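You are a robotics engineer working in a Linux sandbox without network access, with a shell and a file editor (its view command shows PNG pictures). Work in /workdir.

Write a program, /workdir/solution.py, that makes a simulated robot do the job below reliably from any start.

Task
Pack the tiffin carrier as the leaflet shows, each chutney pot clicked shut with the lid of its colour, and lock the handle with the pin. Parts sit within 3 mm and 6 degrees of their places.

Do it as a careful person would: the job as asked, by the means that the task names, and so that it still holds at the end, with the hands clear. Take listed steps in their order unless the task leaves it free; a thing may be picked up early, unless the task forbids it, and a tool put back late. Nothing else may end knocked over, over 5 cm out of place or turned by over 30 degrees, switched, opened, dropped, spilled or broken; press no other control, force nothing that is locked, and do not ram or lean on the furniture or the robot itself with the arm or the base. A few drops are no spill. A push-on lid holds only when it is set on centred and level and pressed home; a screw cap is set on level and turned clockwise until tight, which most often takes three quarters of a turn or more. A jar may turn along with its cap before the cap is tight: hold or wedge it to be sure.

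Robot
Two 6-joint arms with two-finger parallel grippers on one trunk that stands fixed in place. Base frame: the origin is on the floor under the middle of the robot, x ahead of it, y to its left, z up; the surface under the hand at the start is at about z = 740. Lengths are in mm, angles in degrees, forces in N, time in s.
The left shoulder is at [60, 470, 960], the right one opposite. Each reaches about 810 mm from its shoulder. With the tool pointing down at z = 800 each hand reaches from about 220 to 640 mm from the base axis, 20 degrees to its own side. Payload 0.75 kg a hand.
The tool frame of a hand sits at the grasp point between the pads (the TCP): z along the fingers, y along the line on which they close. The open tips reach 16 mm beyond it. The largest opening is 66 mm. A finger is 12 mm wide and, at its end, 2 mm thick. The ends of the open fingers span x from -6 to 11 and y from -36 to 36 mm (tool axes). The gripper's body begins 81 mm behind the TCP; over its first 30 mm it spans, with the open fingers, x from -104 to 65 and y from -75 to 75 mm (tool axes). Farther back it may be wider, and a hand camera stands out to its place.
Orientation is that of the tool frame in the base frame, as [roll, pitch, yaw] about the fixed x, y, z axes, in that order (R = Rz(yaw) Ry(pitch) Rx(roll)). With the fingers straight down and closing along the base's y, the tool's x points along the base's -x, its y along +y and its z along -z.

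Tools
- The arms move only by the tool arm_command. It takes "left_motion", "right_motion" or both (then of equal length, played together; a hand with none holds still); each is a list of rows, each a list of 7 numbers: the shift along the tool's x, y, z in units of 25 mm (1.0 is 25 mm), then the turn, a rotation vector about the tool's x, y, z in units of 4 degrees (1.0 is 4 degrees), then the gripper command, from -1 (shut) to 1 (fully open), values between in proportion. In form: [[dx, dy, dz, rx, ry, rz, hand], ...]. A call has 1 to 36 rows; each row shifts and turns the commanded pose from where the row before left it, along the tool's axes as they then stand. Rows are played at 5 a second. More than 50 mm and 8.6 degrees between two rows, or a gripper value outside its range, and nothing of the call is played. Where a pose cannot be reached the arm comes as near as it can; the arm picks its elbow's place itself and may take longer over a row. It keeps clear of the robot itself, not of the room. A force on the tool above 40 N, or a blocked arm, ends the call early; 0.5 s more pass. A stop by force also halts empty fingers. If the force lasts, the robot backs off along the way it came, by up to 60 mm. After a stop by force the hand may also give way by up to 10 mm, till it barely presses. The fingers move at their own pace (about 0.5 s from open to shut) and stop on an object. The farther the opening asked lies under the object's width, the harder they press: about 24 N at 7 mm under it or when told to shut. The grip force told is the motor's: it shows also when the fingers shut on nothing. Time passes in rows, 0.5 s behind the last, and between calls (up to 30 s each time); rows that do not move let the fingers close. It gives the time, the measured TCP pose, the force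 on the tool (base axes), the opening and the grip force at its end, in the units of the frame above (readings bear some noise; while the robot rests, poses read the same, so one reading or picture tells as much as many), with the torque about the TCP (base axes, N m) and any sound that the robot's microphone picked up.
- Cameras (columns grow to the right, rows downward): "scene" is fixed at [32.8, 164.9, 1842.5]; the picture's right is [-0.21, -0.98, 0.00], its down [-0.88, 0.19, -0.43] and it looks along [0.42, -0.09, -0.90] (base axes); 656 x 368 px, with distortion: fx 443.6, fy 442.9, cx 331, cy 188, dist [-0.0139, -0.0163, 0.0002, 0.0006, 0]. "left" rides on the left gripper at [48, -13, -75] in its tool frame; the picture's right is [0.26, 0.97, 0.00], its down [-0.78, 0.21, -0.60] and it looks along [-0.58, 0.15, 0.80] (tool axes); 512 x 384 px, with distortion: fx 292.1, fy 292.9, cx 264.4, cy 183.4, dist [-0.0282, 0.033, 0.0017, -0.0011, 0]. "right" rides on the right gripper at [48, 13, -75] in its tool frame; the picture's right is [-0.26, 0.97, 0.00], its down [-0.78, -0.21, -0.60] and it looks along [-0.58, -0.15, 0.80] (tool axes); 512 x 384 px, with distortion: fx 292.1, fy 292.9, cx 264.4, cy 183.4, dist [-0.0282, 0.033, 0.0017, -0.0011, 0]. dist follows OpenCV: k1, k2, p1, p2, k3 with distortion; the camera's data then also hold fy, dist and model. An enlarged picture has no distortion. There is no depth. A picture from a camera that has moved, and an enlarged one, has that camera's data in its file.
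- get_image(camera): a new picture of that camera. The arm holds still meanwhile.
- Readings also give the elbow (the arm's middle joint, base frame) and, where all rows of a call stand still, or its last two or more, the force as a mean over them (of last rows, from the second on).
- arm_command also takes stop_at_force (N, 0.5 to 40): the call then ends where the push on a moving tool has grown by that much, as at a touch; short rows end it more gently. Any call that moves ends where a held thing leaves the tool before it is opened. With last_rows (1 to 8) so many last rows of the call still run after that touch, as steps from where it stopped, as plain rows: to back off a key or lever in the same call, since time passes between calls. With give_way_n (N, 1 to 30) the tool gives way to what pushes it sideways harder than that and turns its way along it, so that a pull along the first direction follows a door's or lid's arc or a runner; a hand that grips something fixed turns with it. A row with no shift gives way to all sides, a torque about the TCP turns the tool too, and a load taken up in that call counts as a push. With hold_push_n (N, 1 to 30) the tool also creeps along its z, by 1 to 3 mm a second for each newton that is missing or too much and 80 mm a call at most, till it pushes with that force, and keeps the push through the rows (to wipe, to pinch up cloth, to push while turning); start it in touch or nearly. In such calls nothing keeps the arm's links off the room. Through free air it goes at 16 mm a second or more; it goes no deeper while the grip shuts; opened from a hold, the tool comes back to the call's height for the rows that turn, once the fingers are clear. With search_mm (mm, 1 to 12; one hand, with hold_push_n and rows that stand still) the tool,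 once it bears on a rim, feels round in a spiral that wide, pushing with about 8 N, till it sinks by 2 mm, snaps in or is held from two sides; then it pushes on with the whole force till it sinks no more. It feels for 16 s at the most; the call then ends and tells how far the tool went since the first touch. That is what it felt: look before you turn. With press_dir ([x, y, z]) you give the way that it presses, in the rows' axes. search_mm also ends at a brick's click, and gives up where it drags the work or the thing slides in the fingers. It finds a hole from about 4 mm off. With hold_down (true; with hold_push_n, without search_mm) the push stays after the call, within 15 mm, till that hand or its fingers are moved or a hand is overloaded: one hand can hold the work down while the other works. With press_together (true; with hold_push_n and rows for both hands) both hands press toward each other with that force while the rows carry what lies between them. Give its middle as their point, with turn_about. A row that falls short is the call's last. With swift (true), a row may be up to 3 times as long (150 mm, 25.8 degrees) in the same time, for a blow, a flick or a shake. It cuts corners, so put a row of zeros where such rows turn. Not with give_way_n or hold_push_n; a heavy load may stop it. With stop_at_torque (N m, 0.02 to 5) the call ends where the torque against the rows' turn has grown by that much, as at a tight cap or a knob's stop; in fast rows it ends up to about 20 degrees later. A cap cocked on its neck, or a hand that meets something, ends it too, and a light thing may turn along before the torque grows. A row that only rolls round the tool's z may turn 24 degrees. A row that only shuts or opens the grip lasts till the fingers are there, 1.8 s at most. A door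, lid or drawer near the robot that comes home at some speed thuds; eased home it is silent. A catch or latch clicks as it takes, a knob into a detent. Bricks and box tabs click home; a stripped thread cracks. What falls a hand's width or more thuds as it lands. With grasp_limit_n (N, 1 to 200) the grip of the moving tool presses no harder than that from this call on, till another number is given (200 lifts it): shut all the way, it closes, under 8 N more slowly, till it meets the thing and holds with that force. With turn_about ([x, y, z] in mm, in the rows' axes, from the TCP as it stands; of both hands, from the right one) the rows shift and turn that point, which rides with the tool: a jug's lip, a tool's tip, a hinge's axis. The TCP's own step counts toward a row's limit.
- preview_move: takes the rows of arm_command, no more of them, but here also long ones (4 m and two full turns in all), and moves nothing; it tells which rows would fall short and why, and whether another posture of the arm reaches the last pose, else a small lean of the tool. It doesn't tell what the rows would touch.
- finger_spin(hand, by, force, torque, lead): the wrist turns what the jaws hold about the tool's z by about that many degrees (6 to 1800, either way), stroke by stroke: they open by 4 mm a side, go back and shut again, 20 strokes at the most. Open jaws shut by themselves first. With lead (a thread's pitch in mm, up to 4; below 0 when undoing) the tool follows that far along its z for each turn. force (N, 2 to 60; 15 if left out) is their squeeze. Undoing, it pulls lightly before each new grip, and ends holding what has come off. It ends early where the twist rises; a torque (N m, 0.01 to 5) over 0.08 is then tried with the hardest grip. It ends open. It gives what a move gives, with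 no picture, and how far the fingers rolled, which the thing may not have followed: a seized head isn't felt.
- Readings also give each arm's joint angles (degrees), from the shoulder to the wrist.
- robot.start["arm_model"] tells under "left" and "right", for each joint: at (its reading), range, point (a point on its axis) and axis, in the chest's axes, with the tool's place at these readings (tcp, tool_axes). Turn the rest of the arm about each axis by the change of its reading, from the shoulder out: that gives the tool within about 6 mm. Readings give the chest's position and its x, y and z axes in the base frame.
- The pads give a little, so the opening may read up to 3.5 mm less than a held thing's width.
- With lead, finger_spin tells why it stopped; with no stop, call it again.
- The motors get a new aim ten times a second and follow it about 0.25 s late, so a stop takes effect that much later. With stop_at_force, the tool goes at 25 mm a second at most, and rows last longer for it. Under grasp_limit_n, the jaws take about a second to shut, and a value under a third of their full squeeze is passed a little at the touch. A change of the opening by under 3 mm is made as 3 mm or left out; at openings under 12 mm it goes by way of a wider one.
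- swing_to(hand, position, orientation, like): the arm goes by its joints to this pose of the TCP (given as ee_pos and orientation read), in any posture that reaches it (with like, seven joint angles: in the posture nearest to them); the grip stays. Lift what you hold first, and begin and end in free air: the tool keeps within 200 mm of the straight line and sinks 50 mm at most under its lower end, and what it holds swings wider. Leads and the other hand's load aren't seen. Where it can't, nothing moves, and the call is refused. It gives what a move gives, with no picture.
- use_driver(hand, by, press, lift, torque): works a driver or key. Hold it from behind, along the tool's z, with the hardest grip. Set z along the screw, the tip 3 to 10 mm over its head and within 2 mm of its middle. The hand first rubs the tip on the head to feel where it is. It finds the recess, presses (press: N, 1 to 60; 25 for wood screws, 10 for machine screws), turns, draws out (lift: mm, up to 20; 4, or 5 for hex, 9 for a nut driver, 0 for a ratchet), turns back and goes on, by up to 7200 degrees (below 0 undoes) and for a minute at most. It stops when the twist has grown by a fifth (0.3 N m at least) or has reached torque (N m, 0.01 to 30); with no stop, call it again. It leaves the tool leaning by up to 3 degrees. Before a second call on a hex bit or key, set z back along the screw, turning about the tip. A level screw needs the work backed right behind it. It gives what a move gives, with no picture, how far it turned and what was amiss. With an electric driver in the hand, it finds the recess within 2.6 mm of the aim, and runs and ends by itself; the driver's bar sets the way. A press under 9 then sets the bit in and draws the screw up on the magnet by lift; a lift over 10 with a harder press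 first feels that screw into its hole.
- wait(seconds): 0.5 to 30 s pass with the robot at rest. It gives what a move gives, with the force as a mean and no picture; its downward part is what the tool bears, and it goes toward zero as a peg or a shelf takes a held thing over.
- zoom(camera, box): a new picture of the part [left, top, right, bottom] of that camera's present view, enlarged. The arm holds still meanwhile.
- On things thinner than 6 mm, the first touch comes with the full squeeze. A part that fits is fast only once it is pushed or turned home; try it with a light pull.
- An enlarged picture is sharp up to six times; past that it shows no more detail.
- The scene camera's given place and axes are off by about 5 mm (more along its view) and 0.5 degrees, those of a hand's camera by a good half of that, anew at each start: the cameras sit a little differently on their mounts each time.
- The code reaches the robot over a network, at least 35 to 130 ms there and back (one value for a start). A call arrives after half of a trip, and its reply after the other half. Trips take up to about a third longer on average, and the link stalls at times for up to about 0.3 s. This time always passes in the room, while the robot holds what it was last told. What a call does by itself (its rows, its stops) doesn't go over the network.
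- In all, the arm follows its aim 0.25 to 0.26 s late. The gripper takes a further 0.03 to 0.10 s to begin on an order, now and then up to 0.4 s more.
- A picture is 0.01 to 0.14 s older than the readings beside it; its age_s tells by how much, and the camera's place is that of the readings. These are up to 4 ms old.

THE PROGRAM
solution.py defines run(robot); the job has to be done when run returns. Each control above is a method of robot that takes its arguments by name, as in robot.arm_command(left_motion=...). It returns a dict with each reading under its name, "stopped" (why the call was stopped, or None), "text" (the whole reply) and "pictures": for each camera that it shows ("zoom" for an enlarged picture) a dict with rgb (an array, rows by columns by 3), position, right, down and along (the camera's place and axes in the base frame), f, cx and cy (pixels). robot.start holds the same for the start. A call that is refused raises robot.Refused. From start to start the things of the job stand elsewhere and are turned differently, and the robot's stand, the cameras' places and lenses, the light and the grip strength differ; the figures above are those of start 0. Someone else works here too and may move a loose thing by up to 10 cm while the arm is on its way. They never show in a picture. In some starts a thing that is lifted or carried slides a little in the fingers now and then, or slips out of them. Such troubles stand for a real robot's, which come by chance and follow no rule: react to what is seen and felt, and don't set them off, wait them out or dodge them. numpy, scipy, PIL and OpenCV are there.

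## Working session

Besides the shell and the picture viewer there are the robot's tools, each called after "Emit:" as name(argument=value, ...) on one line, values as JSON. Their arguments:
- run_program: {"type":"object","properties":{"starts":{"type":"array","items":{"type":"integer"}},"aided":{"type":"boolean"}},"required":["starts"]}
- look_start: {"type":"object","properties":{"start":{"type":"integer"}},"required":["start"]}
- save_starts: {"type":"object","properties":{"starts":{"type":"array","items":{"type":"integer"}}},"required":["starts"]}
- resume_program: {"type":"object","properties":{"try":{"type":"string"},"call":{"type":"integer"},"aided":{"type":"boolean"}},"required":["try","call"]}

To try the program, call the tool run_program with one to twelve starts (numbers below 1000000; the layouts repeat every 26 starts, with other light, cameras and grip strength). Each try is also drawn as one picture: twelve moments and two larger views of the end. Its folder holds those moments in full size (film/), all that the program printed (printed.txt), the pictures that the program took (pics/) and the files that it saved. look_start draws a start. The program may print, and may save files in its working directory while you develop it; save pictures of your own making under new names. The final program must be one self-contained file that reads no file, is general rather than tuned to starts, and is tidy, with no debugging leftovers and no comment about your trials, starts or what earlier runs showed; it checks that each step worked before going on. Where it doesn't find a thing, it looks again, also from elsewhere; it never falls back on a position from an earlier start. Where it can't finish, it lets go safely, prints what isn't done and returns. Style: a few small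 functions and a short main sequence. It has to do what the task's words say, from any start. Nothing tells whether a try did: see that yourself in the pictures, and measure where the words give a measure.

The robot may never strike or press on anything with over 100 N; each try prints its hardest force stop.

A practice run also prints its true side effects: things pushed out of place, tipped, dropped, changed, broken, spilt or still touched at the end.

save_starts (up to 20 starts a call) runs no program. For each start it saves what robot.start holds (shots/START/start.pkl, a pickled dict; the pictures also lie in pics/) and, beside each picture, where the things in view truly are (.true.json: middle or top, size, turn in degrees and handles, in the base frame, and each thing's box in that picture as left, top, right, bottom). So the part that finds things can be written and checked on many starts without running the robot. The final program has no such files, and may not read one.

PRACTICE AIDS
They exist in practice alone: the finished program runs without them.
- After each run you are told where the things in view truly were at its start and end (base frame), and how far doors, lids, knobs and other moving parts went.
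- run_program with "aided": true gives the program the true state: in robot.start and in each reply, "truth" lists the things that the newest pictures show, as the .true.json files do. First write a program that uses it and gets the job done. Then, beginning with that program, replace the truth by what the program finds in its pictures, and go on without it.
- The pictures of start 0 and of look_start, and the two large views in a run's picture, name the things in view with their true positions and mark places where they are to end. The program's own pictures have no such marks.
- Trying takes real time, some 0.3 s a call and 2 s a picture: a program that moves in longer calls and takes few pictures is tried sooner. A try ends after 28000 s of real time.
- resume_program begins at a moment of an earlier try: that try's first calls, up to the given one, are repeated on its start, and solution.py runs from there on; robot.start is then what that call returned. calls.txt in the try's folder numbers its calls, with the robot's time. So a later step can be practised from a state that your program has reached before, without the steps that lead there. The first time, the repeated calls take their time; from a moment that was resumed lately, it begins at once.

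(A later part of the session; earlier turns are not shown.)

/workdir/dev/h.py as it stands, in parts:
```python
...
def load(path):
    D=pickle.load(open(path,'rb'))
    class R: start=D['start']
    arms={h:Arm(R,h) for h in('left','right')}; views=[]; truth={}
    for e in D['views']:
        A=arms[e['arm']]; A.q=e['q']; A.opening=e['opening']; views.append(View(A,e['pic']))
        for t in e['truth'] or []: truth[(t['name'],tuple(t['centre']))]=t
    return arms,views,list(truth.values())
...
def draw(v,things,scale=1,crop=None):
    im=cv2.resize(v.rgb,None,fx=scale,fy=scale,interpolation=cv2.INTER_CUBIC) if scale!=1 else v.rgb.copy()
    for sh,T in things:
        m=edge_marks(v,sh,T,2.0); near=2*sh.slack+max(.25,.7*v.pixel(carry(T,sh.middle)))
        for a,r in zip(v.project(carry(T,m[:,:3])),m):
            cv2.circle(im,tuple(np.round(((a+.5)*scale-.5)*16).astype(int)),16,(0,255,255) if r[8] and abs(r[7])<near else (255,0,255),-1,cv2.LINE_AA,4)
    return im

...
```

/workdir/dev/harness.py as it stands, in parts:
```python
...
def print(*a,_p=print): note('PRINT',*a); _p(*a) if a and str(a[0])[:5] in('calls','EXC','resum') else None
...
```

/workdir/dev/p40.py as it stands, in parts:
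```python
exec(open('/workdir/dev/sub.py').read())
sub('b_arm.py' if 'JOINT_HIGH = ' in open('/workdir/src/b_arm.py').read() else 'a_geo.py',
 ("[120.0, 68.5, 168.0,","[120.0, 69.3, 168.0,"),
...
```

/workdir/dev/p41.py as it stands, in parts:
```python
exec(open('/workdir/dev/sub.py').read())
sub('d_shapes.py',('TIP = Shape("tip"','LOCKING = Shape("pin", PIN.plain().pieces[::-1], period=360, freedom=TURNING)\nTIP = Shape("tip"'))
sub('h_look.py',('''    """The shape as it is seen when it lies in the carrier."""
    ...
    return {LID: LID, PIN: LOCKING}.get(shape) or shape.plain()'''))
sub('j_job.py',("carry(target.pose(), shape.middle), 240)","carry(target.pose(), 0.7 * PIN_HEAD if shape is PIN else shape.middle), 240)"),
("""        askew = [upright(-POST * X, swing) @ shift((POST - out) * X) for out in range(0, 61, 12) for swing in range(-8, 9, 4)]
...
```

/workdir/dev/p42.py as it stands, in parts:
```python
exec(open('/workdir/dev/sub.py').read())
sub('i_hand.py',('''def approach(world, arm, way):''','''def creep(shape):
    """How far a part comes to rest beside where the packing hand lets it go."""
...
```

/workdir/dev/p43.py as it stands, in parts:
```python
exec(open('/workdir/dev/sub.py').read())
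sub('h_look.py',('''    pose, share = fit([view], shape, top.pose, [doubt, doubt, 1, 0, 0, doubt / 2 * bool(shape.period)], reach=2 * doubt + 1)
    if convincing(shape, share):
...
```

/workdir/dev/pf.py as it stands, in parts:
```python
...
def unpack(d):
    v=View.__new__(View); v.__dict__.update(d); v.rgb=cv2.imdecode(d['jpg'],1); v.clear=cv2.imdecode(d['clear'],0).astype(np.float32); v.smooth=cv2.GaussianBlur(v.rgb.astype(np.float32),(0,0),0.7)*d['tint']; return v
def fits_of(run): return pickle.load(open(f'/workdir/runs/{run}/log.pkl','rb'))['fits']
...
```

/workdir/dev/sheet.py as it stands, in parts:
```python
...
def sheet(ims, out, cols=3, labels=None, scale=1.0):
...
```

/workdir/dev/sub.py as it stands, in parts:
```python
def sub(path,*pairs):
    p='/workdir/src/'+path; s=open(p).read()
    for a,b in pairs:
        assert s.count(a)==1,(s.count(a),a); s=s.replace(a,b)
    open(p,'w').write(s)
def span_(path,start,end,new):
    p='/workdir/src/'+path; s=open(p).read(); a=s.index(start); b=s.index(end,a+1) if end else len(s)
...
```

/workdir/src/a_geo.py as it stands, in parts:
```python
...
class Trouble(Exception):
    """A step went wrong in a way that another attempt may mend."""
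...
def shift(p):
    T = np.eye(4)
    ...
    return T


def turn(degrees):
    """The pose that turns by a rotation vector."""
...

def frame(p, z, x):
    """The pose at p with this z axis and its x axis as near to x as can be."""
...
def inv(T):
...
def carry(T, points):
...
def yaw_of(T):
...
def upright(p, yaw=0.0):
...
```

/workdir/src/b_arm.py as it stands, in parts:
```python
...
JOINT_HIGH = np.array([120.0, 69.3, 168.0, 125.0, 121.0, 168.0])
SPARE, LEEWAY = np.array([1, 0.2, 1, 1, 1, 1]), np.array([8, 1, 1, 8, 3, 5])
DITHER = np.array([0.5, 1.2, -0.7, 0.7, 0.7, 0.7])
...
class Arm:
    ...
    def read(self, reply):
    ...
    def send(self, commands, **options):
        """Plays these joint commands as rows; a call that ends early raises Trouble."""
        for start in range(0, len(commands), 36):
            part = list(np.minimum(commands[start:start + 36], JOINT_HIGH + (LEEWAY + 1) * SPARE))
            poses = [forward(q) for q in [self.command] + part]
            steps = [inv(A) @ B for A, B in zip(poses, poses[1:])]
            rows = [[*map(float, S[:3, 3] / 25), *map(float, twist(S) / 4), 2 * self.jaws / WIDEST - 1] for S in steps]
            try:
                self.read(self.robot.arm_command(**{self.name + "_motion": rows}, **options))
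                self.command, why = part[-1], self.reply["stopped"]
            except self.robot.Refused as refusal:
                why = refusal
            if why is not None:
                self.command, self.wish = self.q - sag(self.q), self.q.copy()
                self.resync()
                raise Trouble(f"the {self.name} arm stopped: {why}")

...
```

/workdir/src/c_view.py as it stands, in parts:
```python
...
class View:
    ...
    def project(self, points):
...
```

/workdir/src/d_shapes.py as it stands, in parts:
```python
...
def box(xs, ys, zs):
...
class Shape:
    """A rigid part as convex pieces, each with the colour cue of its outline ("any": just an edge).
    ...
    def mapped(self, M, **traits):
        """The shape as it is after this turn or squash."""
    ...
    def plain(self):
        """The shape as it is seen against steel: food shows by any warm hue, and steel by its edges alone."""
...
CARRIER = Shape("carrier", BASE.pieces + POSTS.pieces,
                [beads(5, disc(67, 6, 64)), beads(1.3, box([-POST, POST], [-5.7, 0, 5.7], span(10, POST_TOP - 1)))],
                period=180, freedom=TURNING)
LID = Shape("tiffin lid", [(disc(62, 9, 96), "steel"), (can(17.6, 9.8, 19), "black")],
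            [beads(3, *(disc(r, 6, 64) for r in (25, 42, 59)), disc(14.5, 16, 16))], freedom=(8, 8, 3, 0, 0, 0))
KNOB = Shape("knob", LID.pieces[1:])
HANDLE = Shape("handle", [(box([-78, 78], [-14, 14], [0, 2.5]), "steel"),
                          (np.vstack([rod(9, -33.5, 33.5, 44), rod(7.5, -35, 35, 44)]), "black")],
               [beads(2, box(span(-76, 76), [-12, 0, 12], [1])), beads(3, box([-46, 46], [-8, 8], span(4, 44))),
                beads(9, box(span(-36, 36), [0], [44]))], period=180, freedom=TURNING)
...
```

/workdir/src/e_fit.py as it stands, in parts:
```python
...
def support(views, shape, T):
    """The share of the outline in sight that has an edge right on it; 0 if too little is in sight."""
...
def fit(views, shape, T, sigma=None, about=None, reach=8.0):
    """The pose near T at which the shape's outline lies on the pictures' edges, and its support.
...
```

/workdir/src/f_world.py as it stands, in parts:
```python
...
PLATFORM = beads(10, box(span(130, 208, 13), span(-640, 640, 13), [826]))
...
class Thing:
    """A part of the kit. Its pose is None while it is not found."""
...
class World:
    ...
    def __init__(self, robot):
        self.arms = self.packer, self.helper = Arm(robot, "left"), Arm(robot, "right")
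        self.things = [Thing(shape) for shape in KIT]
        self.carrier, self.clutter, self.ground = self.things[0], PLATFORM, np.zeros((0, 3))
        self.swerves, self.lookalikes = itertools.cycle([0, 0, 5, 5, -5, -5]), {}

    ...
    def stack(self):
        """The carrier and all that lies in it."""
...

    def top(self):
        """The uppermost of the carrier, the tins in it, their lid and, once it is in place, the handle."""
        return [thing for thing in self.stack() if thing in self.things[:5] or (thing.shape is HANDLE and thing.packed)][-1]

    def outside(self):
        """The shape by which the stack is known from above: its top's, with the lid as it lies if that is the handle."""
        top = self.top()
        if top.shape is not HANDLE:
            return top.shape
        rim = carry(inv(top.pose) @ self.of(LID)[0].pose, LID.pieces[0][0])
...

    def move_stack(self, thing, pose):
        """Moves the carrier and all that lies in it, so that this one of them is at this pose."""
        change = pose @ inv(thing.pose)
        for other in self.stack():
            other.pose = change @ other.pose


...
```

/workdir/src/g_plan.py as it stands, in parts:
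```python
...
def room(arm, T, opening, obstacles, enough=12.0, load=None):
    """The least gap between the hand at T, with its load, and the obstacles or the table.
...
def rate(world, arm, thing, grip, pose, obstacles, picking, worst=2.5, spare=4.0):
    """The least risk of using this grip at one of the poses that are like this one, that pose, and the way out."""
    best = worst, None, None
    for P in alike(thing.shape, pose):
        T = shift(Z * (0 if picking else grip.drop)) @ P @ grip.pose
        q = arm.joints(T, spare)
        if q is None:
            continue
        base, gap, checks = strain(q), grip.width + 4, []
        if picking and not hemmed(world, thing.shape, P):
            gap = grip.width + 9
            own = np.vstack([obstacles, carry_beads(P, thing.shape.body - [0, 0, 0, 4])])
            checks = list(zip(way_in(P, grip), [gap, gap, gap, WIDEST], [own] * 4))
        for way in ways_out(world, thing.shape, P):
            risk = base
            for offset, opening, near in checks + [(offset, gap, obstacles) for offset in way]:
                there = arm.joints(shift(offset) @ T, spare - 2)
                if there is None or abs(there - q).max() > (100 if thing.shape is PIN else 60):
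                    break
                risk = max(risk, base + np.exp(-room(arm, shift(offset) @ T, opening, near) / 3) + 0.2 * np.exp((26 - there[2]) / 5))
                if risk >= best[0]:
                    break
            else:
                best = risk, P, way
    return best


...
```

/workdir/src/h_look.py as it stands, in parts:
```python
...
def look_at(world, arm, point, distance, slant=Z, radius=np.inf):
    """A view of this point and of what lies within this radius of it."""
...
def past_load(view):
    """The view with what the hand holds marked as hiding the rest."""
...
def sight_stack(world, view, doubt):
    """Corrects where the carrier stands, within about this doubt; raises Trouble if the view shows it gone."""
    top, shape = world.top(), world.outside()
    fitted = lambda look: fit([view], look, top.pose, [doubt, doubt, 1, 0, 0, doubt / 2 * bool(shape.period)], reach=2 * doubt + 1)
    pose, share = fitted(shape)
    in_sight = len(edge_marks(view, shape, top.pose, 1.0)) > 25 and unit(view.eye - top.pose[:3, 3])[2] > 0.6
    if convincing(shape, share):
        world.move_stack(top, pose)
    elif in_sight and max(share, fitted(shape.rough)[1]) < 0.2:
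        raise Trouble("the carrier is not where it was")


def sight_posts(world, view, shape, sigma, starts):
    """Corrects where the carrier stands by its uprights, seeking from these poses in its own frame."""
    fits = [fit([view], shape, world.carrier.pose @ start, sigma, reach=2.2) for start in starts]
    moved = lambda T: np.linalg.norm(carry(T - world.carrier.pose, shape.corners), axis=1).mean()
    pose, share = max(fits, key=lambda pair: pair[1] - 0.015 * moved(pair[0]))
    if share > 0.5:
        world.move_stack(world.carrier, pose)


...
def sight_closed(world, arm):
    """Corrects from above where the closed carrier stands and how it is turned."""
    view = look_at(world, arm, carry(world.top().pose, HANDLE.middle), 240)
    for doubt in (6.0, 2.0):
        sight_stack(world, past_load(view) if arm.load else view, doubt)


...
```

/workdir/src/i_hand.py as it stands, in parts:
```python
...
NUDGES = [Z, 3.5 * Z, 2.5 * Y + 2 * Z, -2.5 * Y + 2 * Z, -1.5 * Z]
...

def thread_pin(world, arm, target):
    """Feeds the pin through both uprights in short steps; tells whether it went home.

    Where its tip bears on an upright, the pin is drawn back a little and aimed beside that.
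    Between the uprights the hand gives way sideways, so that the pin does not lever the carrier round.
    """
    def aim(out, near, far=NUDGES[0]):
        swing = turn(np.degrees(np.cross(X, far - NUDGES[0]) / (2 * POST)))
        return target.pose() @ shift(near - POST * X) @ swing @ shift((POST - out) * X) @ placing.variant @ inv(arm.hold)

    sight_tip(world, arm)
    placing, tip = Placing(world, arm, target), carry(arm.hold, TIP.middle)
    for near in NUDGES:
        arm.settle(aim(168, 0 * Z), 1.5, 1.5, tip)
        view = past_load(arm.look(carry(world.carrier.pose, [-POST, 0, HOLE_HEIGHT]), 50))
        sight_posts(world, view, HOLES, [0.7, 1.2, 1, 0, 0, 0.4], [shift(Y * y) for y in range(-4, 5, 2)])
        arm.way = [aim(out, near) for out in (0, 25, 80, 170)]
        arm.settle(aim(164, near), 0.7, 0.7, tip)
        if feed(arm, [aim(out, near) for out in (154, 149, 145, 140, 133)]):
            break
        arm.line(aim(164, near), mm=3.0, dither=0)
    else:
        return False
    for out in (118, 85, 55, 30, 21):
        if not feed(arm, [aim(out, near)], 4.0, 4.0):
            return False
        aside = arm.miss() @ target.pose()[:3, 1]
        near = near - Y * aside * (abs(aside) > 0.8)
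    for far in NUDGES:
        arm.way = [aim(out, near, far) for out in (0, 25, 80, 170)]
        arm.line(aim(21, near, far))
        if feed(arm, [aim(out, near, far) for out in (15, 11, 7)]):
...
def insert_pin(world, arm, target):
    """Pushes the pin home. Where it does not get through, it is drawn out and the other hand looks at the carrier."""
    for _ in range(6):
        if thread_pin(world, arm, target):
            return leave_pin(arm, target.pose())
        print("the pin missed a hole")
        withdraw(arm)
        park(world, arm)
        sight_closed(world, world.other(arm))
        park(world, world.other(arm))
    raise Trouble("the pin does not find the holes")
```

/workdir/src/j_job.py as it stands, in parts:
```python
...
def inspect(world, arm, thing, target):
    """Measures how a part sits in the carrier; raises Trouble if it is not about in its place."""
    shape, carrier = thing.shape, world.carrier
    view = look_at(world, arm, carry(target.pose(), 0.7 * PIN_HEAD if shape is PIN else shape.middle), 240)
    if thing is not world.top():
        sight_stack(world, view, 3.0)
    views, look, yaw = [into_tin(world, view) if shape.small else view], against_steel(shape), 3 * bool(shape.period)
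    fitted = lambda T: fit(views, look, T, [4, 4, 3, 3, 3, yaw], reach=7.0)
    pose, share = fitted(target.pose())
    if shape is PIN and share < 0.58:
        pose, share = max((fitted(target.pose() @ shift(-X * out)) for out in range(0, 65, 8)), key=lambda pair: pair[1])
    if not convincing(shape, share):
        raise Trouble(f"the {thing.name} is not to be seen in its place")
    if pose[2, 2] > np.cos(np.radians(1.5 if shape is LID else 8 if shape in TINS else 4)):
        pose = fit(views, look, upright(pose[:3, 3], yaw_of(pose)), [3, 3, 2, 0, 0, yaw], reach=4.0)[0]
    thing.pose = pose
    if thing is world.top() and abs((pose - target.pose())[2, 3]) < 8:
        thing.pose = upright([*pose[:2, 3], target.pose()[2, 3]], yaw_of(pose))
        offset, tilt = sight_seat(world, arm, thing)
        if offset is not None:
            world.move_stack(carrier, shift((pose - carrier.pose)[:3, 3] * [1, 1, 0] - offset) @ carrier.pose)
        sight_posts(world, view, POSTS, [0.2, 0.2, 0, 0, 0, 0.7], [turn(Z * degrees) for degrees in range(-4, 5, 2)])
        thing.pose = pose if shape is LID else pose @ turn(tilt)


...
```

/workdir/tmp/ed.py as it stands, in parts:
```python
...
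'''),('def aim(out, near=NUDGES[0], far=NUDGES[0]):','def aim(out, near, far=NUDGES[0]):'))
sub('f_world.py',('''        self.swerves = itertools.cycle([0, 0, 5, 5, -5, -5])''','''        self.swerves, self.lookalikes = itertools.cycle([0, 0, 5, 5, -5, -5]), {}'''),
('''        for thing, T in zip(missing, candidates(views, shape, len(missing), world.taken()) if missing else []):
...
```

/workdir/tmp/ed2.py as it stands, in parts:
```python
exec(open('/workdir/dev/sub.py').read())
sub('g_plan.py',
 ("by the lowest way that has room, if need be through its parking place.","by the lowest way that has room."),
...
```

```bash
cd /workdir; cp -r src bak/src_036; cat dev/sub.py; echo ------; cat dev/pf.py; echo ------; cat dev/t122.py; echo -----; cat dev/mk.sh dev/mk7.sh
```

```text
def sub(path,*pairs):
    p='/workdir/src/'+path; s=open(p).read()
    for a,b in pairs:
        assert s.count(a)==1,(s.count(a),a); s=s.replace(a,b)
    open(p,'w').write(s)
def span_(path,start,end,new):
    p='/workdir/src/'+path; s=open(p).read(); a=s.index(start); b=s.index(end,a+1) if end else len(s)
    open(p,'w').write(s[:a]+new+s[b:])
------
# draws logged fits: run, cols, fit numbers
exec(open('/workdir/dev/h.py').read())
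def unpack(d):
    v=View.__new__(View); v.__dict__.update(d); v.rgb=cv2.imdecode(d['jpg'],1); v.clear=cv2.imdecode(d['clear'],0).astype(np.float32); v.smooth=cv2.GaussianBlur(v.rgb.astype(np.float32),(0,0),0.7)*d['tint']; return v
def fits_of(run): return pickle.load(open(f'/workdir/runs/{run}/log.pkl','rb'))['fits']
if __name__=='__main__':
    F=fits_of(sys.argv[1]); ims=[];lab=[]
    for k in map(int,sys.argv[3:]):
        f=F[k]; v=unpack(f['views'][0]); sh=Shape(f['name'],f['pieces'],slack=f['slack'])
        ims.append(draw(v,[(sh,f['T'])],1.3)); lab.append(f"{k} n{f['n']} {f['name']} {f['share']:.2f}")
    sheet(ims,'/workdir/tmp/a.png',int(sys.argv[2]),lab)
------
exec(open('/workdir/dev/t119.py').read().split("\nif __name__")[0])
ims=[];lab=[]; t=time.time()
starts=[upright([0,y,z],yaw) for y in range(-6,7,2) for z in (-2.5,0,2.5) for yaw in (-4,-2,0,2,4)]
for run in sys.argv[1:]:
    F=fits_of(run)
    for f,hold,new,tf in cases(run):
        if not new and f['share']>0.6: continue
        v=unpack(f['views'][0]); C=[g for g in F if g['n']==f['n']][2]['T0']
        fits=[fit([v],HOLES,C@s,[0.7,1.2,1,0,0,0.8],reach=2.2) for s in starts]
        moved=lambda T: np.linalg.norm(carry(T-C,HOLES.corners),axis=1).mean()
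        fits.sort(key=lambda p:-(p[1]-0.015*moved(p[0]))); P,s=fits[0]
        other=next(p for p in fits if np.linalg.norm(carry(p[0]-P,HOLES.corners),axis=1).max()>2.5)
        d=inv(C)@P; print(run[-3:],f['n'],'old',round(f['share'],2),'new',round(s,2),d[:3,3],twist(d)[2].round(1),'abs',P[:3,3],round(yaw_of(P),1),'next',round(other[1],2))
        im=draw(v,[(HOLES,P)],1.1); u=(v.project(carry(P,[[-30,0,160]]))[0]*1.1).astype(int); im=np.pad(im,((300,300),(300,300),(0,0)))[u[1]+300-110:u[1]+300+150,u[0]+300-110:u[0]+300+110]
        ims.append(np.ascontiguousarray(im)); lab.append(f"{run[-3:]} {f['n']} {s:.2f}")
print(len(ims),time.time()-t); sheet(ims[:60],'/workdir/tmp/a.png',9,lab[:60])
-----
#!/bin/bash
cd /workdir; cat src/[a-y]_*.py dev/harness.py "$@" > solution.py; python3 -m py_compile solution.py
cd /workdir; python3 - <<'P'
s=open('dev/e1.py').read().split('def experiment')[0]; open('tmp/e1_head.py','w').write(s)
P
dev/mk.sh tmp/e1_head.py dev/e7.py
```

```bash
cd /workdir; cat dev/e1.py; echo -----; cat dev/mock.py | head -120
```

```text
_plan_for=plan_for
def plan_for(w,th,target):
    p=_plan_for(w,th,target)
    if p.grip is None: note('PLAN none',th.name); return p
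    G=p.grip.pose
    note('PLAN',th.name,p.arm.name,p.risk,f'l{np.degrees(np.arcsin(-G[2,0])):.0f} t{np.degrees(np.arcsin(G[2,1])):.0f} d{p.grip.drop:.0f}',th.pose[:3,3],'->',p.target[:3,3]); return p
_press=Arm.press
def press(self,n):
    T=self.tool(); _press(self,n); note('  press',n,self.snapped,(self.tool()-T)[:3,3])
Arm.press=press
_lower=lower
def lower(arm,T,brink,play,along):
    n=ROBOT.n
    try: _lower(arm,T,brink,play,along)
    finally: note('  lower calls',ROBOT.n-n,(arm.tool()-T)[:3,3])
_thread_pin=thread_pin
def thread_pin(w,arm,tg):
    n=len(LOG['moves']); k=_thread_pin(w,arm,tg); F=inv(upright(0*Z,yaw_of(w.carrier.pose)))
    note('  thread_pin',k,'yaw',yaw_of(w.carrier.pose),[carry(F,m['miss']).round(1).tolist() for m in LOG['moves'][n:][-9:]]); return k
_sight_seat=sight_seat
def sight_seat(w,arm,th): o=_sight_seat(w,arm,th); note('  seat',*o); return o
_coax=coax
def coax(w,a,th,tg): note('COAX',th.name,(inv(tg.pose())@th.pose)[:3,3]); _coax(w,a,th,tg)
_slide=slide
def slide(w,p,th,tg): note('SLIDE',th.name,(inv(tg.pose())@th.pose)[:3,3]); _slide(w,p,th,tg)
_nearer=nearer
def nearer(w,a): d=_nearer(w,a); note('  nearer',d); return d
_take=take
def take(w,plan,th): _take(w,plan,th); plan.arm.resync(); checkpoint(w,'holding '+th.name)
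_find_again=find_again
def find_again(w,th):
    _find_again(w,th); note('FOUND',th.name,None if th.pose is None else th.pose[:3,3],[(t['centre'],t['tilt']) for t in ROBOT.last.get('truth') or [] if tname(th) in t['name']])
def tname(th): return {'green pot':'green chutney pot','red pot':'red chutney pot','green lid':'green','red lid':'red','three-well tin':'three well'}.get(th.name,th.name)
_inspect=inspect
def inspect(w,arm,th,tg):
    n=len(LOG['fits'])
    try: _inspect(w,arm,th,tg)
    finally:
        T=ROBOT.last.get('truth') or []; C=[t for t in T if t['name']=='tiffin carrier']; tr=[]
        for t in T if C else []:
            d=carry(inv(upright([*C[0]['centre'][:2],740],C[0]['yaw']%180)),t['centre'])
            if np.linalg.norm(d-carry(inv(w.carrier.pose)@tg.pose(),th.shape.middle))<(90 if th.shape is PIN else 15) and tname(th) in t['name']: tr.append((d.round().tolist(),(t['yaw']-C[0]['yaw']+90)%180-90 if th.shape.period else '',t['tilt']))
        for f in [f for f in LOG['fits'][n:] if f['name']==th.name and th.pose is not None][:1]:
            off=inv(tg.pose())@th.pose; note('SEEN',th.name,off[:3,3],twist(off),f['share'],'misfit',misfit(th,tg),'in carrier',(inv(w.carrier.pose)@th.pose)[:2,3],tr)
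def experiment(w,tag):
    if not tag: survey(w); checkpoint(w,'survey'); note('MISSING',[t.name for t in w.things if t.pose is None])
    WATCH[0]=True; done=sum(t.packed for t in w.things)-1
    for k,(shape,tg) in enumerate(leaflet(w)):
        if k<done: continue
        for a in w.arms:
            if a.load:
                th=a.load; (insert_pin if shape is PIN else put)(w,a,tg); th.pose=tg.pose(); finish(w,a,th,tg); break
        if sum(t.packed for t in w.things)-1<=k: pack(w,shape,tg)
        w.packer.resync(); checkpoint(w,shape.name); dump()
    for a in w.arms: park(w,a)
    note('DONE',ROBOT.last.get('time_s'))
-----
# smoke test: ideal arms, blind fits; argv: layout, chance of trouble
exec(open('/workdir/dev/rb.py').read().split('\nif __name__')[0])
st,chance=int(sys.argv[1]),float(sys.argv[2]); rng=np.random.default_rng(int(sys.argv[3]) if len(sys.argv)>3 else 0)
class Fake:
    class Refused(Exception): pass
    def __init__(s):
        s.start=pickle.load(open('/workdir/shots/0/start.pkl','rb')); s.r={k:v for k,v in s.start.items() if k!='pictures'}; s.T={}; s.n=0; s.rows=0
    def put(s,h,T):
        a=W.arms[h=='right']; s.T[h]=T; q=inverse(T)
        assert np.isfinite(q).all()
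        M=forward(q+sag(q)); s.r[h+'_ee_pos']=M[:3,3]+a.shoulder; s.r[h+'_orientation']=Rotation.from_matrix(M[:3,:3]).as_euler('xyz',degrees=True); s.r['stopped']=None; s.n+=1
        s.r['text']='heard: snap' if sys._getframe(3).f_code.co_name=='press' else ''
        return dict(s.r)
    def swing_to(s,hand,position,like,orientation):
        T=shift(position-W.arms[hand=='right'].shoulder); T[:3,:3]=Rotation.from_euler('xyz',orientation,degrees=True).as_matrix(); return s.put(hand,T)
    def arm_command(s,left_motion=None,right_motion=None,**o):
        h='left' if left_motion else 'right'; T=s.T[h]; rows=left_motion or right_motion; assert len(rows)<=36; s.rows+=len(rows)+2.5
        for r in np.array(rows):
            if np.linalg.norm(r[:3])*25>50 or np.linalg.norm(r[3:6])*4>8.6: print('REFUSED',r); raise s.Refused('row')
            T=T@shift(r[:3]*25)@turn(r[3:6]*4)
        s.r[h+'_opening']=max((r[6]+1)*33,30); out=s.put(h,T)
        if W.arms[h=='right'].load and rng.random()<chance/3: out['stopped']='slip'
        return out
    def zoom(s,camera,box): s.n+=1; return dict(pictures=dict(zoom=dict(rgb=np.zeros((384,512,3),np.uint8),f=292.,cx=256,cy=192)))
R=Fake(); W0=lay(st); _World=World
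def World(r):
    global W; W=_World(r); return W
def survey(w):
    restore(w,state(W0))
    for a in w.arms: a.resync(); a.travel(a.mirrored(PARK))
_fit=fit
def fit(views,shape,T,*a,**k):
    _fit(views[:1],shape,T,*a,**k) if rng.random()<0.1 else 0
    return T,(0.0 if rng.random()<chance else 1.0)
LAST={}; _fa=find_again
def find_again(w,th): LAST[th]=th.pose if th.pose is not None else LAST[th]; _fa(w,th)
def identify(w,views):
    for t,p in LAST.items():
        if t.pose is None: t.pose=upright([*p[:2,3],TABLE+t.shape.rest],yaw_of(p)) if not inside(w,p) else t.home
def find_fallen(views,shape): t=W.of(shape)[0]; return t.home if t.home is not None else LAST[t]
likeness=lambda c,cue,_l=likeness: _l(c,cue) if c.ndim>2 or len(c)!=104 else (np.arange(104)>50)*1.0
caught=lambda arm: True
_travel=Arm.travel
def travel(self,*stops,**k):
    f=sys._getframe(1)
    if f.f_code.co_name=='route' and f.f_locals['best'][0]<=-3: print('TIGHT ROUTE',round(f.f_locals['best'][0],1),self.name,self.load and self.load.name,[round(g) for _,g in f.f_locals['ends']],sys._getframe(2).f_code.co_name,sys._getframe(3).f_code.co_name)
    _travel(self,*stops,**k)
Arm.travel=travel
t=time.time(); run(R); print(R.n,'calls',R.rows/5,'s',time.time()-t)
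```

```bash
cd /workdir; cat > tmp/ed1.py <<'E'
exec(open('/workdir/dev/sub.py').read())
# A
span_('f_world.py','    def top(self):','    def move_stack','''    def top(self):
        """The uppermost of the carrier, the tins in it and their lid."""
        return [thing for thing in self.stack() if thing in self.things[:5]][-1]

    def outside(self):
        """The shape by which the stack is known from above."""
        return COVERED if self.handle.packed else self.top().shape

''')
sub('f_world.py',("        self.carrier, self.clutter, self.ground = self.things[0], PLATFORM, np.zeros((0, 3))\n",
"        self.carrier, self.handle, self.clutter, self.ground = self.things[0], self.things[5], PLATFORM, np.zeros((0, 3))\n"))
sub('d_shapes.py',('KNOB = Shape("knob", LID.pieces[1:])\n','COVERED, KNOB = Shape("covered lid", LID.pieces[:1], freedom=LID.freedom), Shape("knob", LID.pieces[1:])\n'))
sub('h_look.py',('''        raise Trouble("the carrier is not where it was")
''','''        raise Trouble("the carrier is not where it was")
    if world.handle.packed:
        pose, handle = top.pose, HANDLE.plain().mapped(inv(world.carrier.pose) @ world.handle.pose)
        sight_posts(world, view, handle, [2, 2, 0.5, 0, 0, 1.5], box([-3, 0, 3], [0], range(-8, 9, 2)))
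        top.pose = pose
'''),
('''    """Corrects where the carrier stands, within about this doubt; raises Trouble if the view shows it gone."""
''','''    """Corrects where the carrier stands, within about this doubt; raises Trouble if the view shows it gone.

    Once the handle is on, that has the last word, since the lid may shift under it.
    """
'''),
('''    """Corrects where the carrier stands by its uprights, seeking from these poses in its own frame."""
    fits = [fit([view], shape, world.carrier.pose @ start, sigma, reach=2.2) for start in starts]
''','''    """Corrects where the carrier stands by its uprights or its handle, seeking from these rows of its own y, z and yaw."""
    fits = [fit([view], shape, world.carrier.pose @ upright([0, y, z], yaw), sigma, reach=2.2) for y, z, yaw in starts]
'''),
('''    view = look_at(world, arm, carry(world.top().pose, HANDLE.middle), 240)
    for doubt in (6.0, 2.0):
        sight_stack(world, past_load(view) if arm.load else view, doubt)
''','''    sight_stack(world, look_at(world, arm, carry(world.handle.pose, HANDLE.middle), 240), 6.0)
'''))
sub('j_job.py',("[turn(Z * degrees) for degrees in range(-4, 5, 2)]","box([0], [0], range(-4, 5, 2))"))
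# B, C
sub('i_hand.py',("[0.7, 1.2, 1, 0, 0, 0.4], [shift(Y * y) for y in range(-4, 5, 2)])","[0.7, 1.2, 1, 0, 0, 0.8], box(range(-6, 7, 2), [-2.5, 0, 2.5], range(-4, 5, 2)))"),
("def thread_pin(world, arm, target):","def thread_pin(world, arm, target, second):"),
("    for near in NUDGES:\n","    for near in (NUDGES[0], second):\n"),
("for out in (118, 85, 55, 30, 21):","for out in range(117, 20, -16):"),
("""    for _ in range(6):
        if thread_pin(world, arm, target):""","""    for second in NUDGES[1:] * 2:
        if thread_pin(world, arm, target, second):"""),
("Where its tip bears on an upright, the pin is drawn back a little and aimed beside that.","Where its tip bears on an upright, the pin is drawn back a little and aimed beside that, at the first one only once."))
# D
sub('g_plan.py',("                risk = max(risk, base + np.exp(-room(arm, shift(offset) @ T, opening, near) / 3) + 0.2 * np.exp((26 - there[2]) / 5))\n",
"""                stretched = 0.2 * np.exp((26 - there[2]) / 5) + 0.2 * np.exp((15 - there[4]) / 3)
                risk = max(risk, base + stretched + np.exp(-room(arm, shift(offset) @ T, opening, near) / 3))
"""))
sub('b_arm.py',("np.array([8, 1, 1, 8, 3, 5])","np.array([8, 1, 1, 8, 4, 5])"),("(LEEWAY + 1) * SPARE","(LEEWAY + 0.8) * SPARE"))
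E
python3 tmp/ed1.py; grep -n "sight_closed\|world.top()\|of(HANDLE)" src/*.py; python3 - <<'E'
import pickle
s=pickle.load(open('/workdir/shots/0/start.pkl','rb'))
for j in s['arm_model']['right']['joints'] if 'joints' in s['arm_model']['right'] else s['arm_model']['right']: print(j if not isinstance(j,dict) else j.get('range'))
E
cat dev/h.py | head -30; cat dev/e7.py
```

```text
src/f_world.py:164:              for thing in world.of(HANDLE) + world.of(PIN) if thing.pose is not None]
src/h_look.py:58:    return view.through(carry(world.top().pose, disc(RIM - 3, RIM_HEIGHT)))
src/h_look.py:85:    top, shape = world.top(), world.outside()
src/h_look.py:123:def sight_closed(world, arm):
src/h_look.py:196:    top, whole = world.top(), world.outside()
src/h_look.py:213:    shape, top = against_steel(thing.shape), world.top()
src/h_look.py:240:        views = look_round(world, carry(world.top().pose, TIN.middle))
src/i_hand.py:312:        sight_closed(world, world.other(arm))
src/j_job.py:47:    if thing is not world.top():
src/j_job.py:59:    if thing is world.top() and abs((pose - target.pose())[2, 3]) < 8:
src/j_job.py:84:        sight_closed(world, arm)
at
range
point
axis
slides
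tcp
tool_axes
# development helpers
import sys,pickle,time,glob,os; sys.path.insert(0,'/workdir/dev')
for _f in sorted(glob.glob('/workdir/src/[a-y]_*.py')): exec(compile(open(_f).read(),_f,'exec'))
from sheet import sheet
np.set_printoptions(suppress=True,precision=2,linewidth=220)
def load(path):
    D=pickle.load(open(path,'rb'))
    class R: start=D['start']
    arms={h:Arm(R,h) for h in('left','right')}; views=[]; truth={}
    for e in D['views']:
        A=arms[e['arm']]; A.q=e['q']; A.opening=e['opening']; views.append(View(A,e['pic']))
        for t in e['truth'] or []: truth[(t['name'],tuple(t['centre']))]=t
    return arms,views,list(truth.values())
def ortho(v,T,w,h,s,grid=10,img=None):
    Xg,Yg=np.meshgrid(np.arange(-w*s,w*s)/s,-np.arange(-h*s,h*s)/s); uv=v.project(carry(T,np.dstack([Xg,Yg,0*Xg]))).astype(np.float32)
    im=cv2.remap(v.rgb if img is None else img,uv[...,0],uv[...,1],cv2.INTER_CUBIC)
    return gridded(im,w,h,s,grid) if grid else im
def gridded(im,w,h,s,grid):
    im=np.ascontiguousarray(im.astype(np.uint8)); ov=im.copy()
    for k in range(-int(w//grid),int(w//grid)+1):
        x=int(round((k*grid+w)*s)); cv2.line(ov,(x,0),(x,im.shape[0]),(0,255,255) if k else (255,0,0)); cv2.putText(im,str(k*grid),(x+1,im.shape[0]-4),0,0.35,(255,255,0))
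    for k in range(-int(h//grid),int(h//grid)+1):
        y=int(round((h-k*grid)*s)); cv2.line(ov,(0,y),(im.shape[1],y),(0,255,255) if k else (255,0,0)); cv2.putText(im,str(k*grid),(1,y-2),0,0.35,(255,255,0))
    return cv2.addWeighted(im,0.7,ov,0.3,0)
def loadc(st,run='012'):
    arms,V,truth=load(f'/workdir/runs/{run}_start{st}/survey.pkl'); c,P=pickle.load(open(f'/workdir/runs/{run}_start{st}/cal.pkl','rb'))
    for a,x in zip(arms.values(),c): a.calibration=x
    for v in V: v.place()
    return arms,V,truth,P

_caught=caught
def caught(arm):
    T=arm.tool(); n=len(LOG['moves']); k=_caught(arm)
    note('  CAUGHT',k,[m['miss'].round(1).tolist() for m in LOG['moves'][n-1:]]); return k
def true_pin(w,tag):
    T=ROBOT.get_image(camera='scene').get('truth') or []
    C=[t for t in T if t['name']=='tiffin carrier']
    if C:
        F=inv(upright([*C[0]['centre'][:2],740],yaw_of(w.carrier.pose)))
        note('TRUE',tag,C[0]['centre'],C[0]['yaw'],'believed',w.carrier.pose[:2,3],yaw_of(w.carrier.pose),[(t['name'],carry(F,t['centre']).round(1).tolist(),t['yaw']) for t in T if 'pin' in t['name'] and 'stand' not in t['name']])
_inspect2=inspect
def inspect(w,arm,th,tg):
    if th.shape is TINS[0]: true_pin(w,'before')
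    _inspect2(w,arm,th,tg)
    if th.shape in (PIN,TINS[0]): true_pin(w,th.name)
_leave_pin=leave_pin
def leave_pin(arm,goal):
    n=len(LOG['moves']); s=lambda: (carry(inv(goal)@arm.tool()@arm.hold,PIN_HEAD)-PIN_HEAD).round(1); a=s()
    _set=arm.set_jaws
    def sj(*x): note('  LEAVE from',a,'to',s(),'lines',len(LOG['moves'])-n); del arm.set_jaws; _set(*x)
    arm.set_jaws=sj; _leave_pin(arm,goal)
_draw=draw_carrier
def draw_carrier(w,arm,pull):
    C=w.carrier.pose; n=len(LOG['moves']); _draw(w,arm,pull); note('  DRAWN',pull,(w.carrier.pose-C)[:2,3],yaw_of(w.carrier.pose)-yaw_of(C),[m['miss'].round(1).tolist() for m in LOG['moves'][n:]])
def experiment(w,tag):
    if not tag: survey(w); checkpoint(w,'survey'); true_pin(w,'survey')
    WATCH[0]=True
    for shape,tg in leaflet(w):
        if shape in (*TINS,LID,HANDLE,PIN) and not w.of(shape)[0].packed:
            pack(w,shape,tg); w.packer.resync(); checkpoint(w,shape.name); dump()
    pin=w.of(PIN)[0]
    for x in (-5,0):
        pin.packed,pin.corrections=False,0; note('TRIAL',x); pack(w,PIN,Target(shift([x,0,HOLE_HEIGHT]),w.carrier)); dump()
    for a in w.arms: park(w,a)
    note('DONE',ROBOT.last.get('time_s'))
```

```bash
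cd /workdir; cat > dev/t123.py <<'E'
exec(open('/workdir/dev/pf.py').read().split("\nif __name__")[0])
ims=[];lab=[]
class W:
    def move_stack(s,th,pose):
        c=pose@inv(th.pose)
        for t in (s.carrier,s.lid,s.handle): t.pose=c@t.pose
    def top(s): return s.lid
    def outside(s): return COVERED
for run in sys.argv[1:]:
    F=fits_of(run); seen=set()
    for k,f in enumerate(F):
        if f['name']!='closed carrier' or f['n'] in seen or len(f['views'])!=1: continue
        seen.add(f['n']); v=unpack(f['views'][0]); w=W(); w.carrier,w.lid,w.handle=Thing(CARRIER),Thing(LID),Thing(HANDLE); w.handle.packed=True
        w.handle.pose=f['T0']; w.carrier.pose=f['T0']@shift(-151*Z); w.lid.pose=f['T0']@shift(f['pieces'][0][0].mean(0)-9*Z); t=time.time()
        try: sight_stack(w,v,6.0)
        except Trouble as e: print(e)
        print(run[-3:],k,f['n'],'prior',f['T0'][:3,3],round(yaw_of(f['T0']),1),'old',f['T'][:3,3],round(yaw_of(f['T']),1),'new',w.handle.pose[:3,3],round(yaw_of(w.handle.pose),1),'sup %.2f %.2f'%(support([v],HANDLE.plain(),w.handle.pose),support([v],COVERED,w.lid.pose)),'lid',(inv(w.carrier.pose)@w.lid.pose)[:3,3],round(time.time()-t,1))
        im=draw(v,[(HANDLE,w.handle.pose),(COVERED,w.lid.pose)],1.2); u=(v.project(carry(w.handle.pose,[[0,0,0]]))[0]*1.2).astype(int)
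        ims.append(np.ascontiguousarray(np.pad(im,((300,300),(300,300),(0,0)))[u[1]+150:u[1]+450,u[0]+150:u[0]+450])); lab.append(f'{run[-3:]} {k}')
sheet(ims[:30],'/workdir/tmp/a.png',6,lab[:30])
E
python3 dev/t123.py 036_start200 036_start197 036_start190 036_start192; grep -h TRUE runs/036_start{200,197,190,192}/notes.txt | cut -c1-150
```

```text
200 95 276 prior [491.11 190.2  890.58] 96.4 old [492.27 190.05 890.99] 96.4 new [492.68 190.31 890.6 ] 96.4 sup 0.85 0.50 lid [ -3.18  -0.56 132.07] 0.3
200 127 361 prior [490.76 189.89 890.46] 97.1 old [491.05 191.01 889.86] 96.6 new [491.42 189.91 891.21] 96.4 sup 0.89 0.84 lid [ -1.47   0.02 132.03] 0.3
200 137 403 prior [490.69 191.01 891.24] 96.4 old [490.55 190.82 892.33] 96.2 new [492.18 190.62 891.1 ] 96.5 sup 0.88 0.48 lid [ -2.05   0.83 132.15] 0.3
200 149 462 prior [490.2  190.64 893.02] 96.2 old [491.22 190.96 892.27] 94.7 new [493.56 189.93 892.05] 97.0 sup 0.85 0.86 lid [ -1.61   1.3  132.09] 0.3
200 162 499 prior [491.08 190.81 891.93] 94.3 old [492.34 190.19 891.79] 93.5 new [495.13 189.36 891.68] 98.4 sup 0.91 0.86 lid [ -1.76   1.78 132.12] 0.3
200 183 546 prior [486.51 189.92 891.84] 93.3 old [492.39 190.1  891.66] 93.0 new [495.2  188.95 891.59] 98.7 sup 0.86 0.86 lid [ -1.4    1.71 132.1 ] 0.2
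200 220 627 prior [492.39 190.09 891.63] 93.0 old [491.94 191.41 891.65] 93.6 new [494.81 189.68 891.72] 98.5 sup 0.89 0.86 lid [ -0.75   1.71 132.03] 0.2
197 142 250 prior [526.72 186.14 891.55] 99.3 old [527.14 186.14 890.85] 99.5 new [525.94 186.75 891.19] 100.7 sup 0.74 0.67 lid [ -1.1   -2.1  131.89] 0.3
197 159 308 prior [526.8  186.3  890.22] 99.4 old [526.62 186.06 891.24] 99.2 new [526.39 186.32 891.5 ] 99.2 sup 0.77 0.86 lid [ -0.49  -1.35 132.  ] 0.2
197 169 349 prior [526.29 186.57 892.51] 99.2 old [527.09 185.59 891.15] 99.4 new [525.94 186.44 891.67] 100.6 sup 0.72 0.59 lid [ -1.31  -1.99 131.95] 0.2
197 181 411 prior [526.91 185.92 890.5 ] 99.2 old [529.02 182.23 890.65] 99.7 new [529.28 182.34 890.77] 99.6 sup 0.64 0.67 lid [ -1.11  -0.67 132.  ] 0.2
197 184 415 prior [529.02 182.23 890.65] 99.7 old [528.65 182.32 890.8 ] 100.0 new [529.43 182.49 890.83] 99.3 sup 0.75 0.51 lid [ -0.09   0.07 132.11] 0.2
197 188 437 prior [528.68 182.36 890.8 ] 100.2 old [529.11 182.15 890.73] 99.8 new [529.12 184.6  890.8 ] 99.3 sup 0.72 0.68 lid [ -2.57  -0.46 132.03] 0.2
197 191 442 prior [529.11 182.15 890.73] 99.8 old [528.6  182.69 890.94] 100.3 new [529.3  183.98 890.88] 99.0 sup 0.70 0.49 lid [ -1.28   0.04 132.09] 0.2
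197 195 463 prior [528.53 182.7  891.12] 100.4 old [528.25 181.9  890.89] 100.0 new [528.85 182.1  890.82] 99.4 sup 0.66 0.70 lid [ -0.06  -0.33 132.02] 0.2
197 198 467 prior [528.25 181.9  890.89] 100.0 old [528.26 182.73 891.07] 98.8 new [528.98 184.   890.83] 99.1 sup 0.72 0.53 lid [ -1.19  -0.01 132.03] 0.2
197 202 486 prior [528.31 182.89 891.18] 98.8 old [528.86 181.8  891.25] 99.7 new [528.82 184.81 891.13] 99.4 sup 0.74 0.70 lid [ -2.99  -0.26 132.01] 0.3
190 82 263 prior [471.92 236.58 890.8 ] 89.6 old [471.7  237.07 890.49] 90.1 new [472.   237.73 890.54] 90.1 sup 0.80 0.48 lid [ -2.66  -0.71 132.06] 0.3
190 94 314 prior [471.51 237.22 890.74] 89.8 old [472.   236.58 890.23] 90.1 new [472.06 238.5  890.43] 90.1 sup 0.85 0.79 lid [ -3.81  -1.13 131.94] 0.2
190 97 319 prior [472.   236.58 890.23] 90.1 old [471.72 236.45 890.2 ] 90.0 new [471.97 238.31 890.5 ] 89.7 sup 0.76 0.77 lid [ -3.72  -0.98 131.93] 0.2
190 101 340 prior [471.73 236.46 890.2 ] 89.9 old [471.89 236.38 890.05] 90.0 new [472.2  238.19 890.22] 89.8 sup 0.83 0.74 lid [ -3.83  -0.88 131.95] 0.2
190 104 344 prior [471.89 236.38 890.05] 90.0 old [471.79 236.03 890.32] 90.1 new [471.93 235.48 890.39] 90.1 sup 0.70 0.76 lid [ -1.09  -1.08 132.01] 0.2
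190 108 364 prior [471.77 235.98 890.36] 90.1 old [471.64 236.6  890.25] 90.1 new [471.74 238.53 890.34] 90.0 sup 0.89 0.78 lid [ -3.65  -1.15 131.92] 0.2
192 83 283 prior [492.81 221.05 891.6 ] 94.6 old [492.09 220.81 891.19] 94.8 new [492.3  220.05 891.52] 94.7 sup 0.66 0.81 lid [ -0.55   0.37 132.05] 0.3
192 95 341 prior [492.74 220.92 891.26] 94.9 old [492.43 220.85 891.05] 95.3 new [492.83 223.69 890.95] 94.6 sup 0.77 0.73 lid [ -3.93   0.76 132.06] 0.3
192 98 346 prior [492.43 220.85 891.05] 95.3 old [492.64 220.82 890.89] 94.2 new [493.12 220.8  890.98] 94.4 sup 0.68 0.77 lid [ -1.07   0.93 132.06] 0.3
192 102 367 prior [492.65 220.9  890.82] 94.1 old [492.28 220.13 891.09] 94.5 new [492.6  220.29 890.92] 94.3 sup 0.78 0.74 lid [ -0.76   0.74 131.97] 0.3
192 105 371 prior [492.28 220.13 891.09] 94.5 old [492.35 221.07 891.43] 94.5 new [493.   222.57 890.81] 94.7 sup 0.78 0.51 lid [ -2.66   1.24 132.17] 0.2
192 109 389 prior [492.33 221.08 891.63] 94.5 old [492.52 220.59 891.03] 95.2 new [492.74 223.66 891.07] 94.7 sup 0.87 0.76 lid [ -4.23   0.69 132.08] 0.2
[70] TRUE survey [496.0, 191.0, 827.0] -84.00 believed [492.1 190.1] 95.82 []
[100] TRUE before [496.0, 190.0, 827.0] -83.00 believed [491.8 189.7] 95.82 []
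[107] TRUE ribbed tin [496.0, 190.0, 827.0] -83.00 believed [492. 189.] 96.71 []
[70] TRUE survey [540.0, 218.0, 827.0] -84.00 believed [544.5 216.2] 95.71 []
[103] TRUE before [523.0, 188.0, 827.0] -80.00 believed [526.2 184.8] 98.79 []
[110] TRUE ribbed tin [523.0, 188.0, 827.0] -80.00 believed [527.4 186.1] 98.91 []
[412] TRUE pin [524.0, 185.0, 827.0] -80.00 believed [529.7 181.9] 99.71 []
[438] TRUE pin [524.0, 185.0, 827.0] -80.00 believed [529.8 181.8] 99.80 []
[464] TRUE pin [524.0, 185.0, 827.0] -80.00 believed [529.  181.6] 100.01 []
[487] TRUE pin [524.0, 184.0, 827.0] -80.00 believed [529.6 181.5] 99.70 []
[70] TRUE survey [479.0, 240.0, 827.0] -94.00 believed [480.  243.1] 86.16 []
[104] TRUE before [472.0, 234.0, 827.0] -90.00 believed [474. 233.] 88.49 []
[111] TRUE ribbed tin [472.0, 234.0, 827.0] -90.00 believed [473.7 236.3] 90.06 []
[315] TRUE pin [472.0, 234.0, 827.0] -91.00 believed [472.9 236.3] 90.28 []
[341] TRUE pin [472.0, 233.0, 827.0] -90.00 believed [472.8 236.1] 90.21 []
[365] TRUE pin [472.0, 233.0, 827.0] -90.00 believed [472.6 236.3] 90.32 []
[70] TRUE survey [527.0, 235.0, 827.0] -91.00 believed [521.7 236.7] 88.87 []
[101] TRUE before [499.0, 220.0, 827.0] -85.00 believed [494.  221.1] 92.42 []
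[108] TRUE ribbed tin [499.0, 220.0, 827.0] -85.00 believed [493.3 221.5] 94.09 []
[342] TRUE pin [499.0, 220.0, 827.0] -86.00 believed [493.1 221.4] 95.08 []
[368] TRUE pin [499.0, 220.0, 827.0] -86.00 believed [492.9 220.6] 94.36 []
[390] TRUE pin [499.0, 220.0, 827.0] -86.00 believed [493.2 221.1] 95.03 []
```

```bash
cd /workdir; python3 - <<'E'
exec(open('/workdir/dev/sub.py').read())
sub('h_look.py',("[2, 2, 0.5, 0, 0, 1.5]","[0, 2, 0.3, 0, 0, 1.5]"),("Once the handle is on, that has the last word, since the lid may shift under it.","Once the handle is on, that tells the turn and the place across it, since the lid may shift under it."))
E
python3 dev/t123.py 036_start200 036_start197 036_start190 036_start192 | sed 's/prior.*old/old/'
```

```text
200 95 276 old [492.27 190.05 890.99] 96.4 new [492.69 190.08 890.62] 96.6 sup 0.86 0.50 lid [ -2.95  -0.56 132.05] 0.2
200 127 361 old [491.05 191.01 889.86] 96.6 new [491.3  191.37 891.2 ] 96.5 sup 0.87 0.84 lid [ -2.93   0.07 132.04] 0.2
200 137 403 old [490.55 190.82 892.33] 96.2 new [492.15 191.54 891.15] 96.3 sup 0.91 0.48 lid [ -2.96   0.9  132.1 ] 0.2
200 149 462 old [491.22 190.96 892.27] 94.7 new [493.43 191.2  892.1 ] 97.0 sup 0.82 0.86 lid [ -2.89   1.33 132.04] 0.2
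200 162 499 old [492.34 190.19 891.79] 93.5 new [494.99 190.39 891.77] 98.4 sup 0.92 0.86 lid [ -2.8    1.8  132.03] 0.2
200 183 546 old [492.39 190.1  891.66] 93.0 new [495.05 190.31 891.65] 98.4 sup 0.82 0.86 lid [ -2.77   1.76 132.04] 0.2
200 220 627 old [491.94 191.41 891.65] 93.6 new [494.46 191.64 891.74] 98.6 sup 0.85 0.86 lid [ -2.73   1.66 132.02] 0.2
197 142 250 old [527.14 186.14 890.85] 99.5 new [527.47 186.12 890.99] 98.8 sup 0.70 0.67 lid [ -0.18  -0.71 132.09] 0.2
197 159 308 old [526.62 186.06 891.24] 99.2 new [526.46 185.94 891.45] 99.2 sup 0.76 0.86 lid [ -0.1   -1.35 132.05] 0.2
197 169 349 old [527.09 185.59 891.15] 99.4 new [525.83 185.31 891.65] 100.6 sup 0.70 0.59 lid [ -0.22  -2.3  131.97] 0.2
197 181 411 old [529.02 182.23 890.65] 99.7 new [529.26 181.32 890.79] 99.7 sup 0.60 0.67 lid [ -0.11  -0.86 131.98] 0.2
197 184 415 old [528.65 182.32 890.8 ] 100.0 new [529.39 182.48 890.89] 99.3 sup 0.76 0.51 lid [ -0.1    0.03 132.04] 0.2
197 188 437 old [529.11 182.15 890.73] 99.8 new [529.61 182.16 890.83] 99.4 sup 0.66 0.68 lid [ -0.09  -0.37 132.01] 0.2
197 191 442 old [528.6  182.69 890.94] 100.3 new [529.46 182.8  890.91] 99.4 sup 0.69 0.49 lid [ -0.1    0.02 132.06] 0.2
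197 195 463 old [528.25 181.9  890.89] 100.0 new [528.82 182.12 890.82] 99.5 sup 0.66 0.70 lid [ -0.09  -0.36 132.02] 0.2
197 198 467 old [528.26 182.73 891.07] 98.8 new [529.16 182.92 890.83] 99.5 sup 0.69 0.53 lid [ -0.1   -0.   132.04] 0.2
197 202 486 old [528.86 181.8  891.25] 99.7 new [529.29 181.96 891.15] 99.4 sup 0.65 0.70 lid [ -0.1   -0.26 131.99] 0.2
190 82 263 old [471.7  237.07 890.49] 90.1 new [471.96 236.86 890.52] 90.1 sup 0.78 0.48 lid [ -1.8   -0.75 132.08] 0.2
190 94 314 old [472.   236.58 890.23] 90.1 new [472.08 236.46 890.38] 90.0 sup 0.78 0.79 lid [ -1.77  -1.12 131.99] 0.2
190 97 319 old [471.72 236.45 890.2 ] 90.0 new [471.96 236.35 890.39] 89.7 sup 0.73 0.77 lid [ -1.77  -0.99 132.04] 0.2
190 101 340 old [471.89 236.38 890.05] 90.0 new [472.14 236.15 890.19] 89.9 sup 0.81 0.74 lid [ -1.79  -0.93 131.98] 0.2
190 104 344 old [471.79 236.03 890.32] 90.1 new [472.02 236.17 890.34] 90.0 sup 0.69 0.76 lid [ -1.77  -0.99 132.07] 0.2
190 108 364 old [471.64 236.6  890.25] 90.1 new [471.72 236.66 890.28] 90.1 sup 0.77 0.78 lid [ -1.78  -1.18 131.98] 0.2
192 83 283 old [492.09 220.81 891.19] 94.8 new [492.26 220.66 891.49] 94.7 sup 0.68 0.81 lid [ -1.16   0.38 132.08] 0.2
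192 95 341 old [492.43 220.85 891.05] 95.3 new [493.03 220.91 890.96] 94.7 sup 0.69 0.73 lid [ -1.15   0.73 132.05] 0.2
192 98 346 old [492.64 220.82 890.89] 94.2 new [492.95 220.89 890.99] 94.7 sup 0.68 0.77 lid [ -1.18   0.76 132.05] 0.2
192 102 367 old [492.28 220.13 891.09] 94.5 new [492.57 220.66 890.89] 94.4 sup 0.80 0.74 lid [ -1.14   0.74 132.  ] 0.2
192 105 371 old [492.35 221.07 891.43] 94.5 new [492.94 221.   890.93] 94.1 sup 0.74 0.51 lid [ -1.11   1.04 132.05] 0.2
192 109 389 old [492.52 220.59 891.03] 95.2 new [493.01 220.59 891.1 ] 94.7 sup 0.73 0.76 lid [ -1.14   0.7  132.06] 0.2
```

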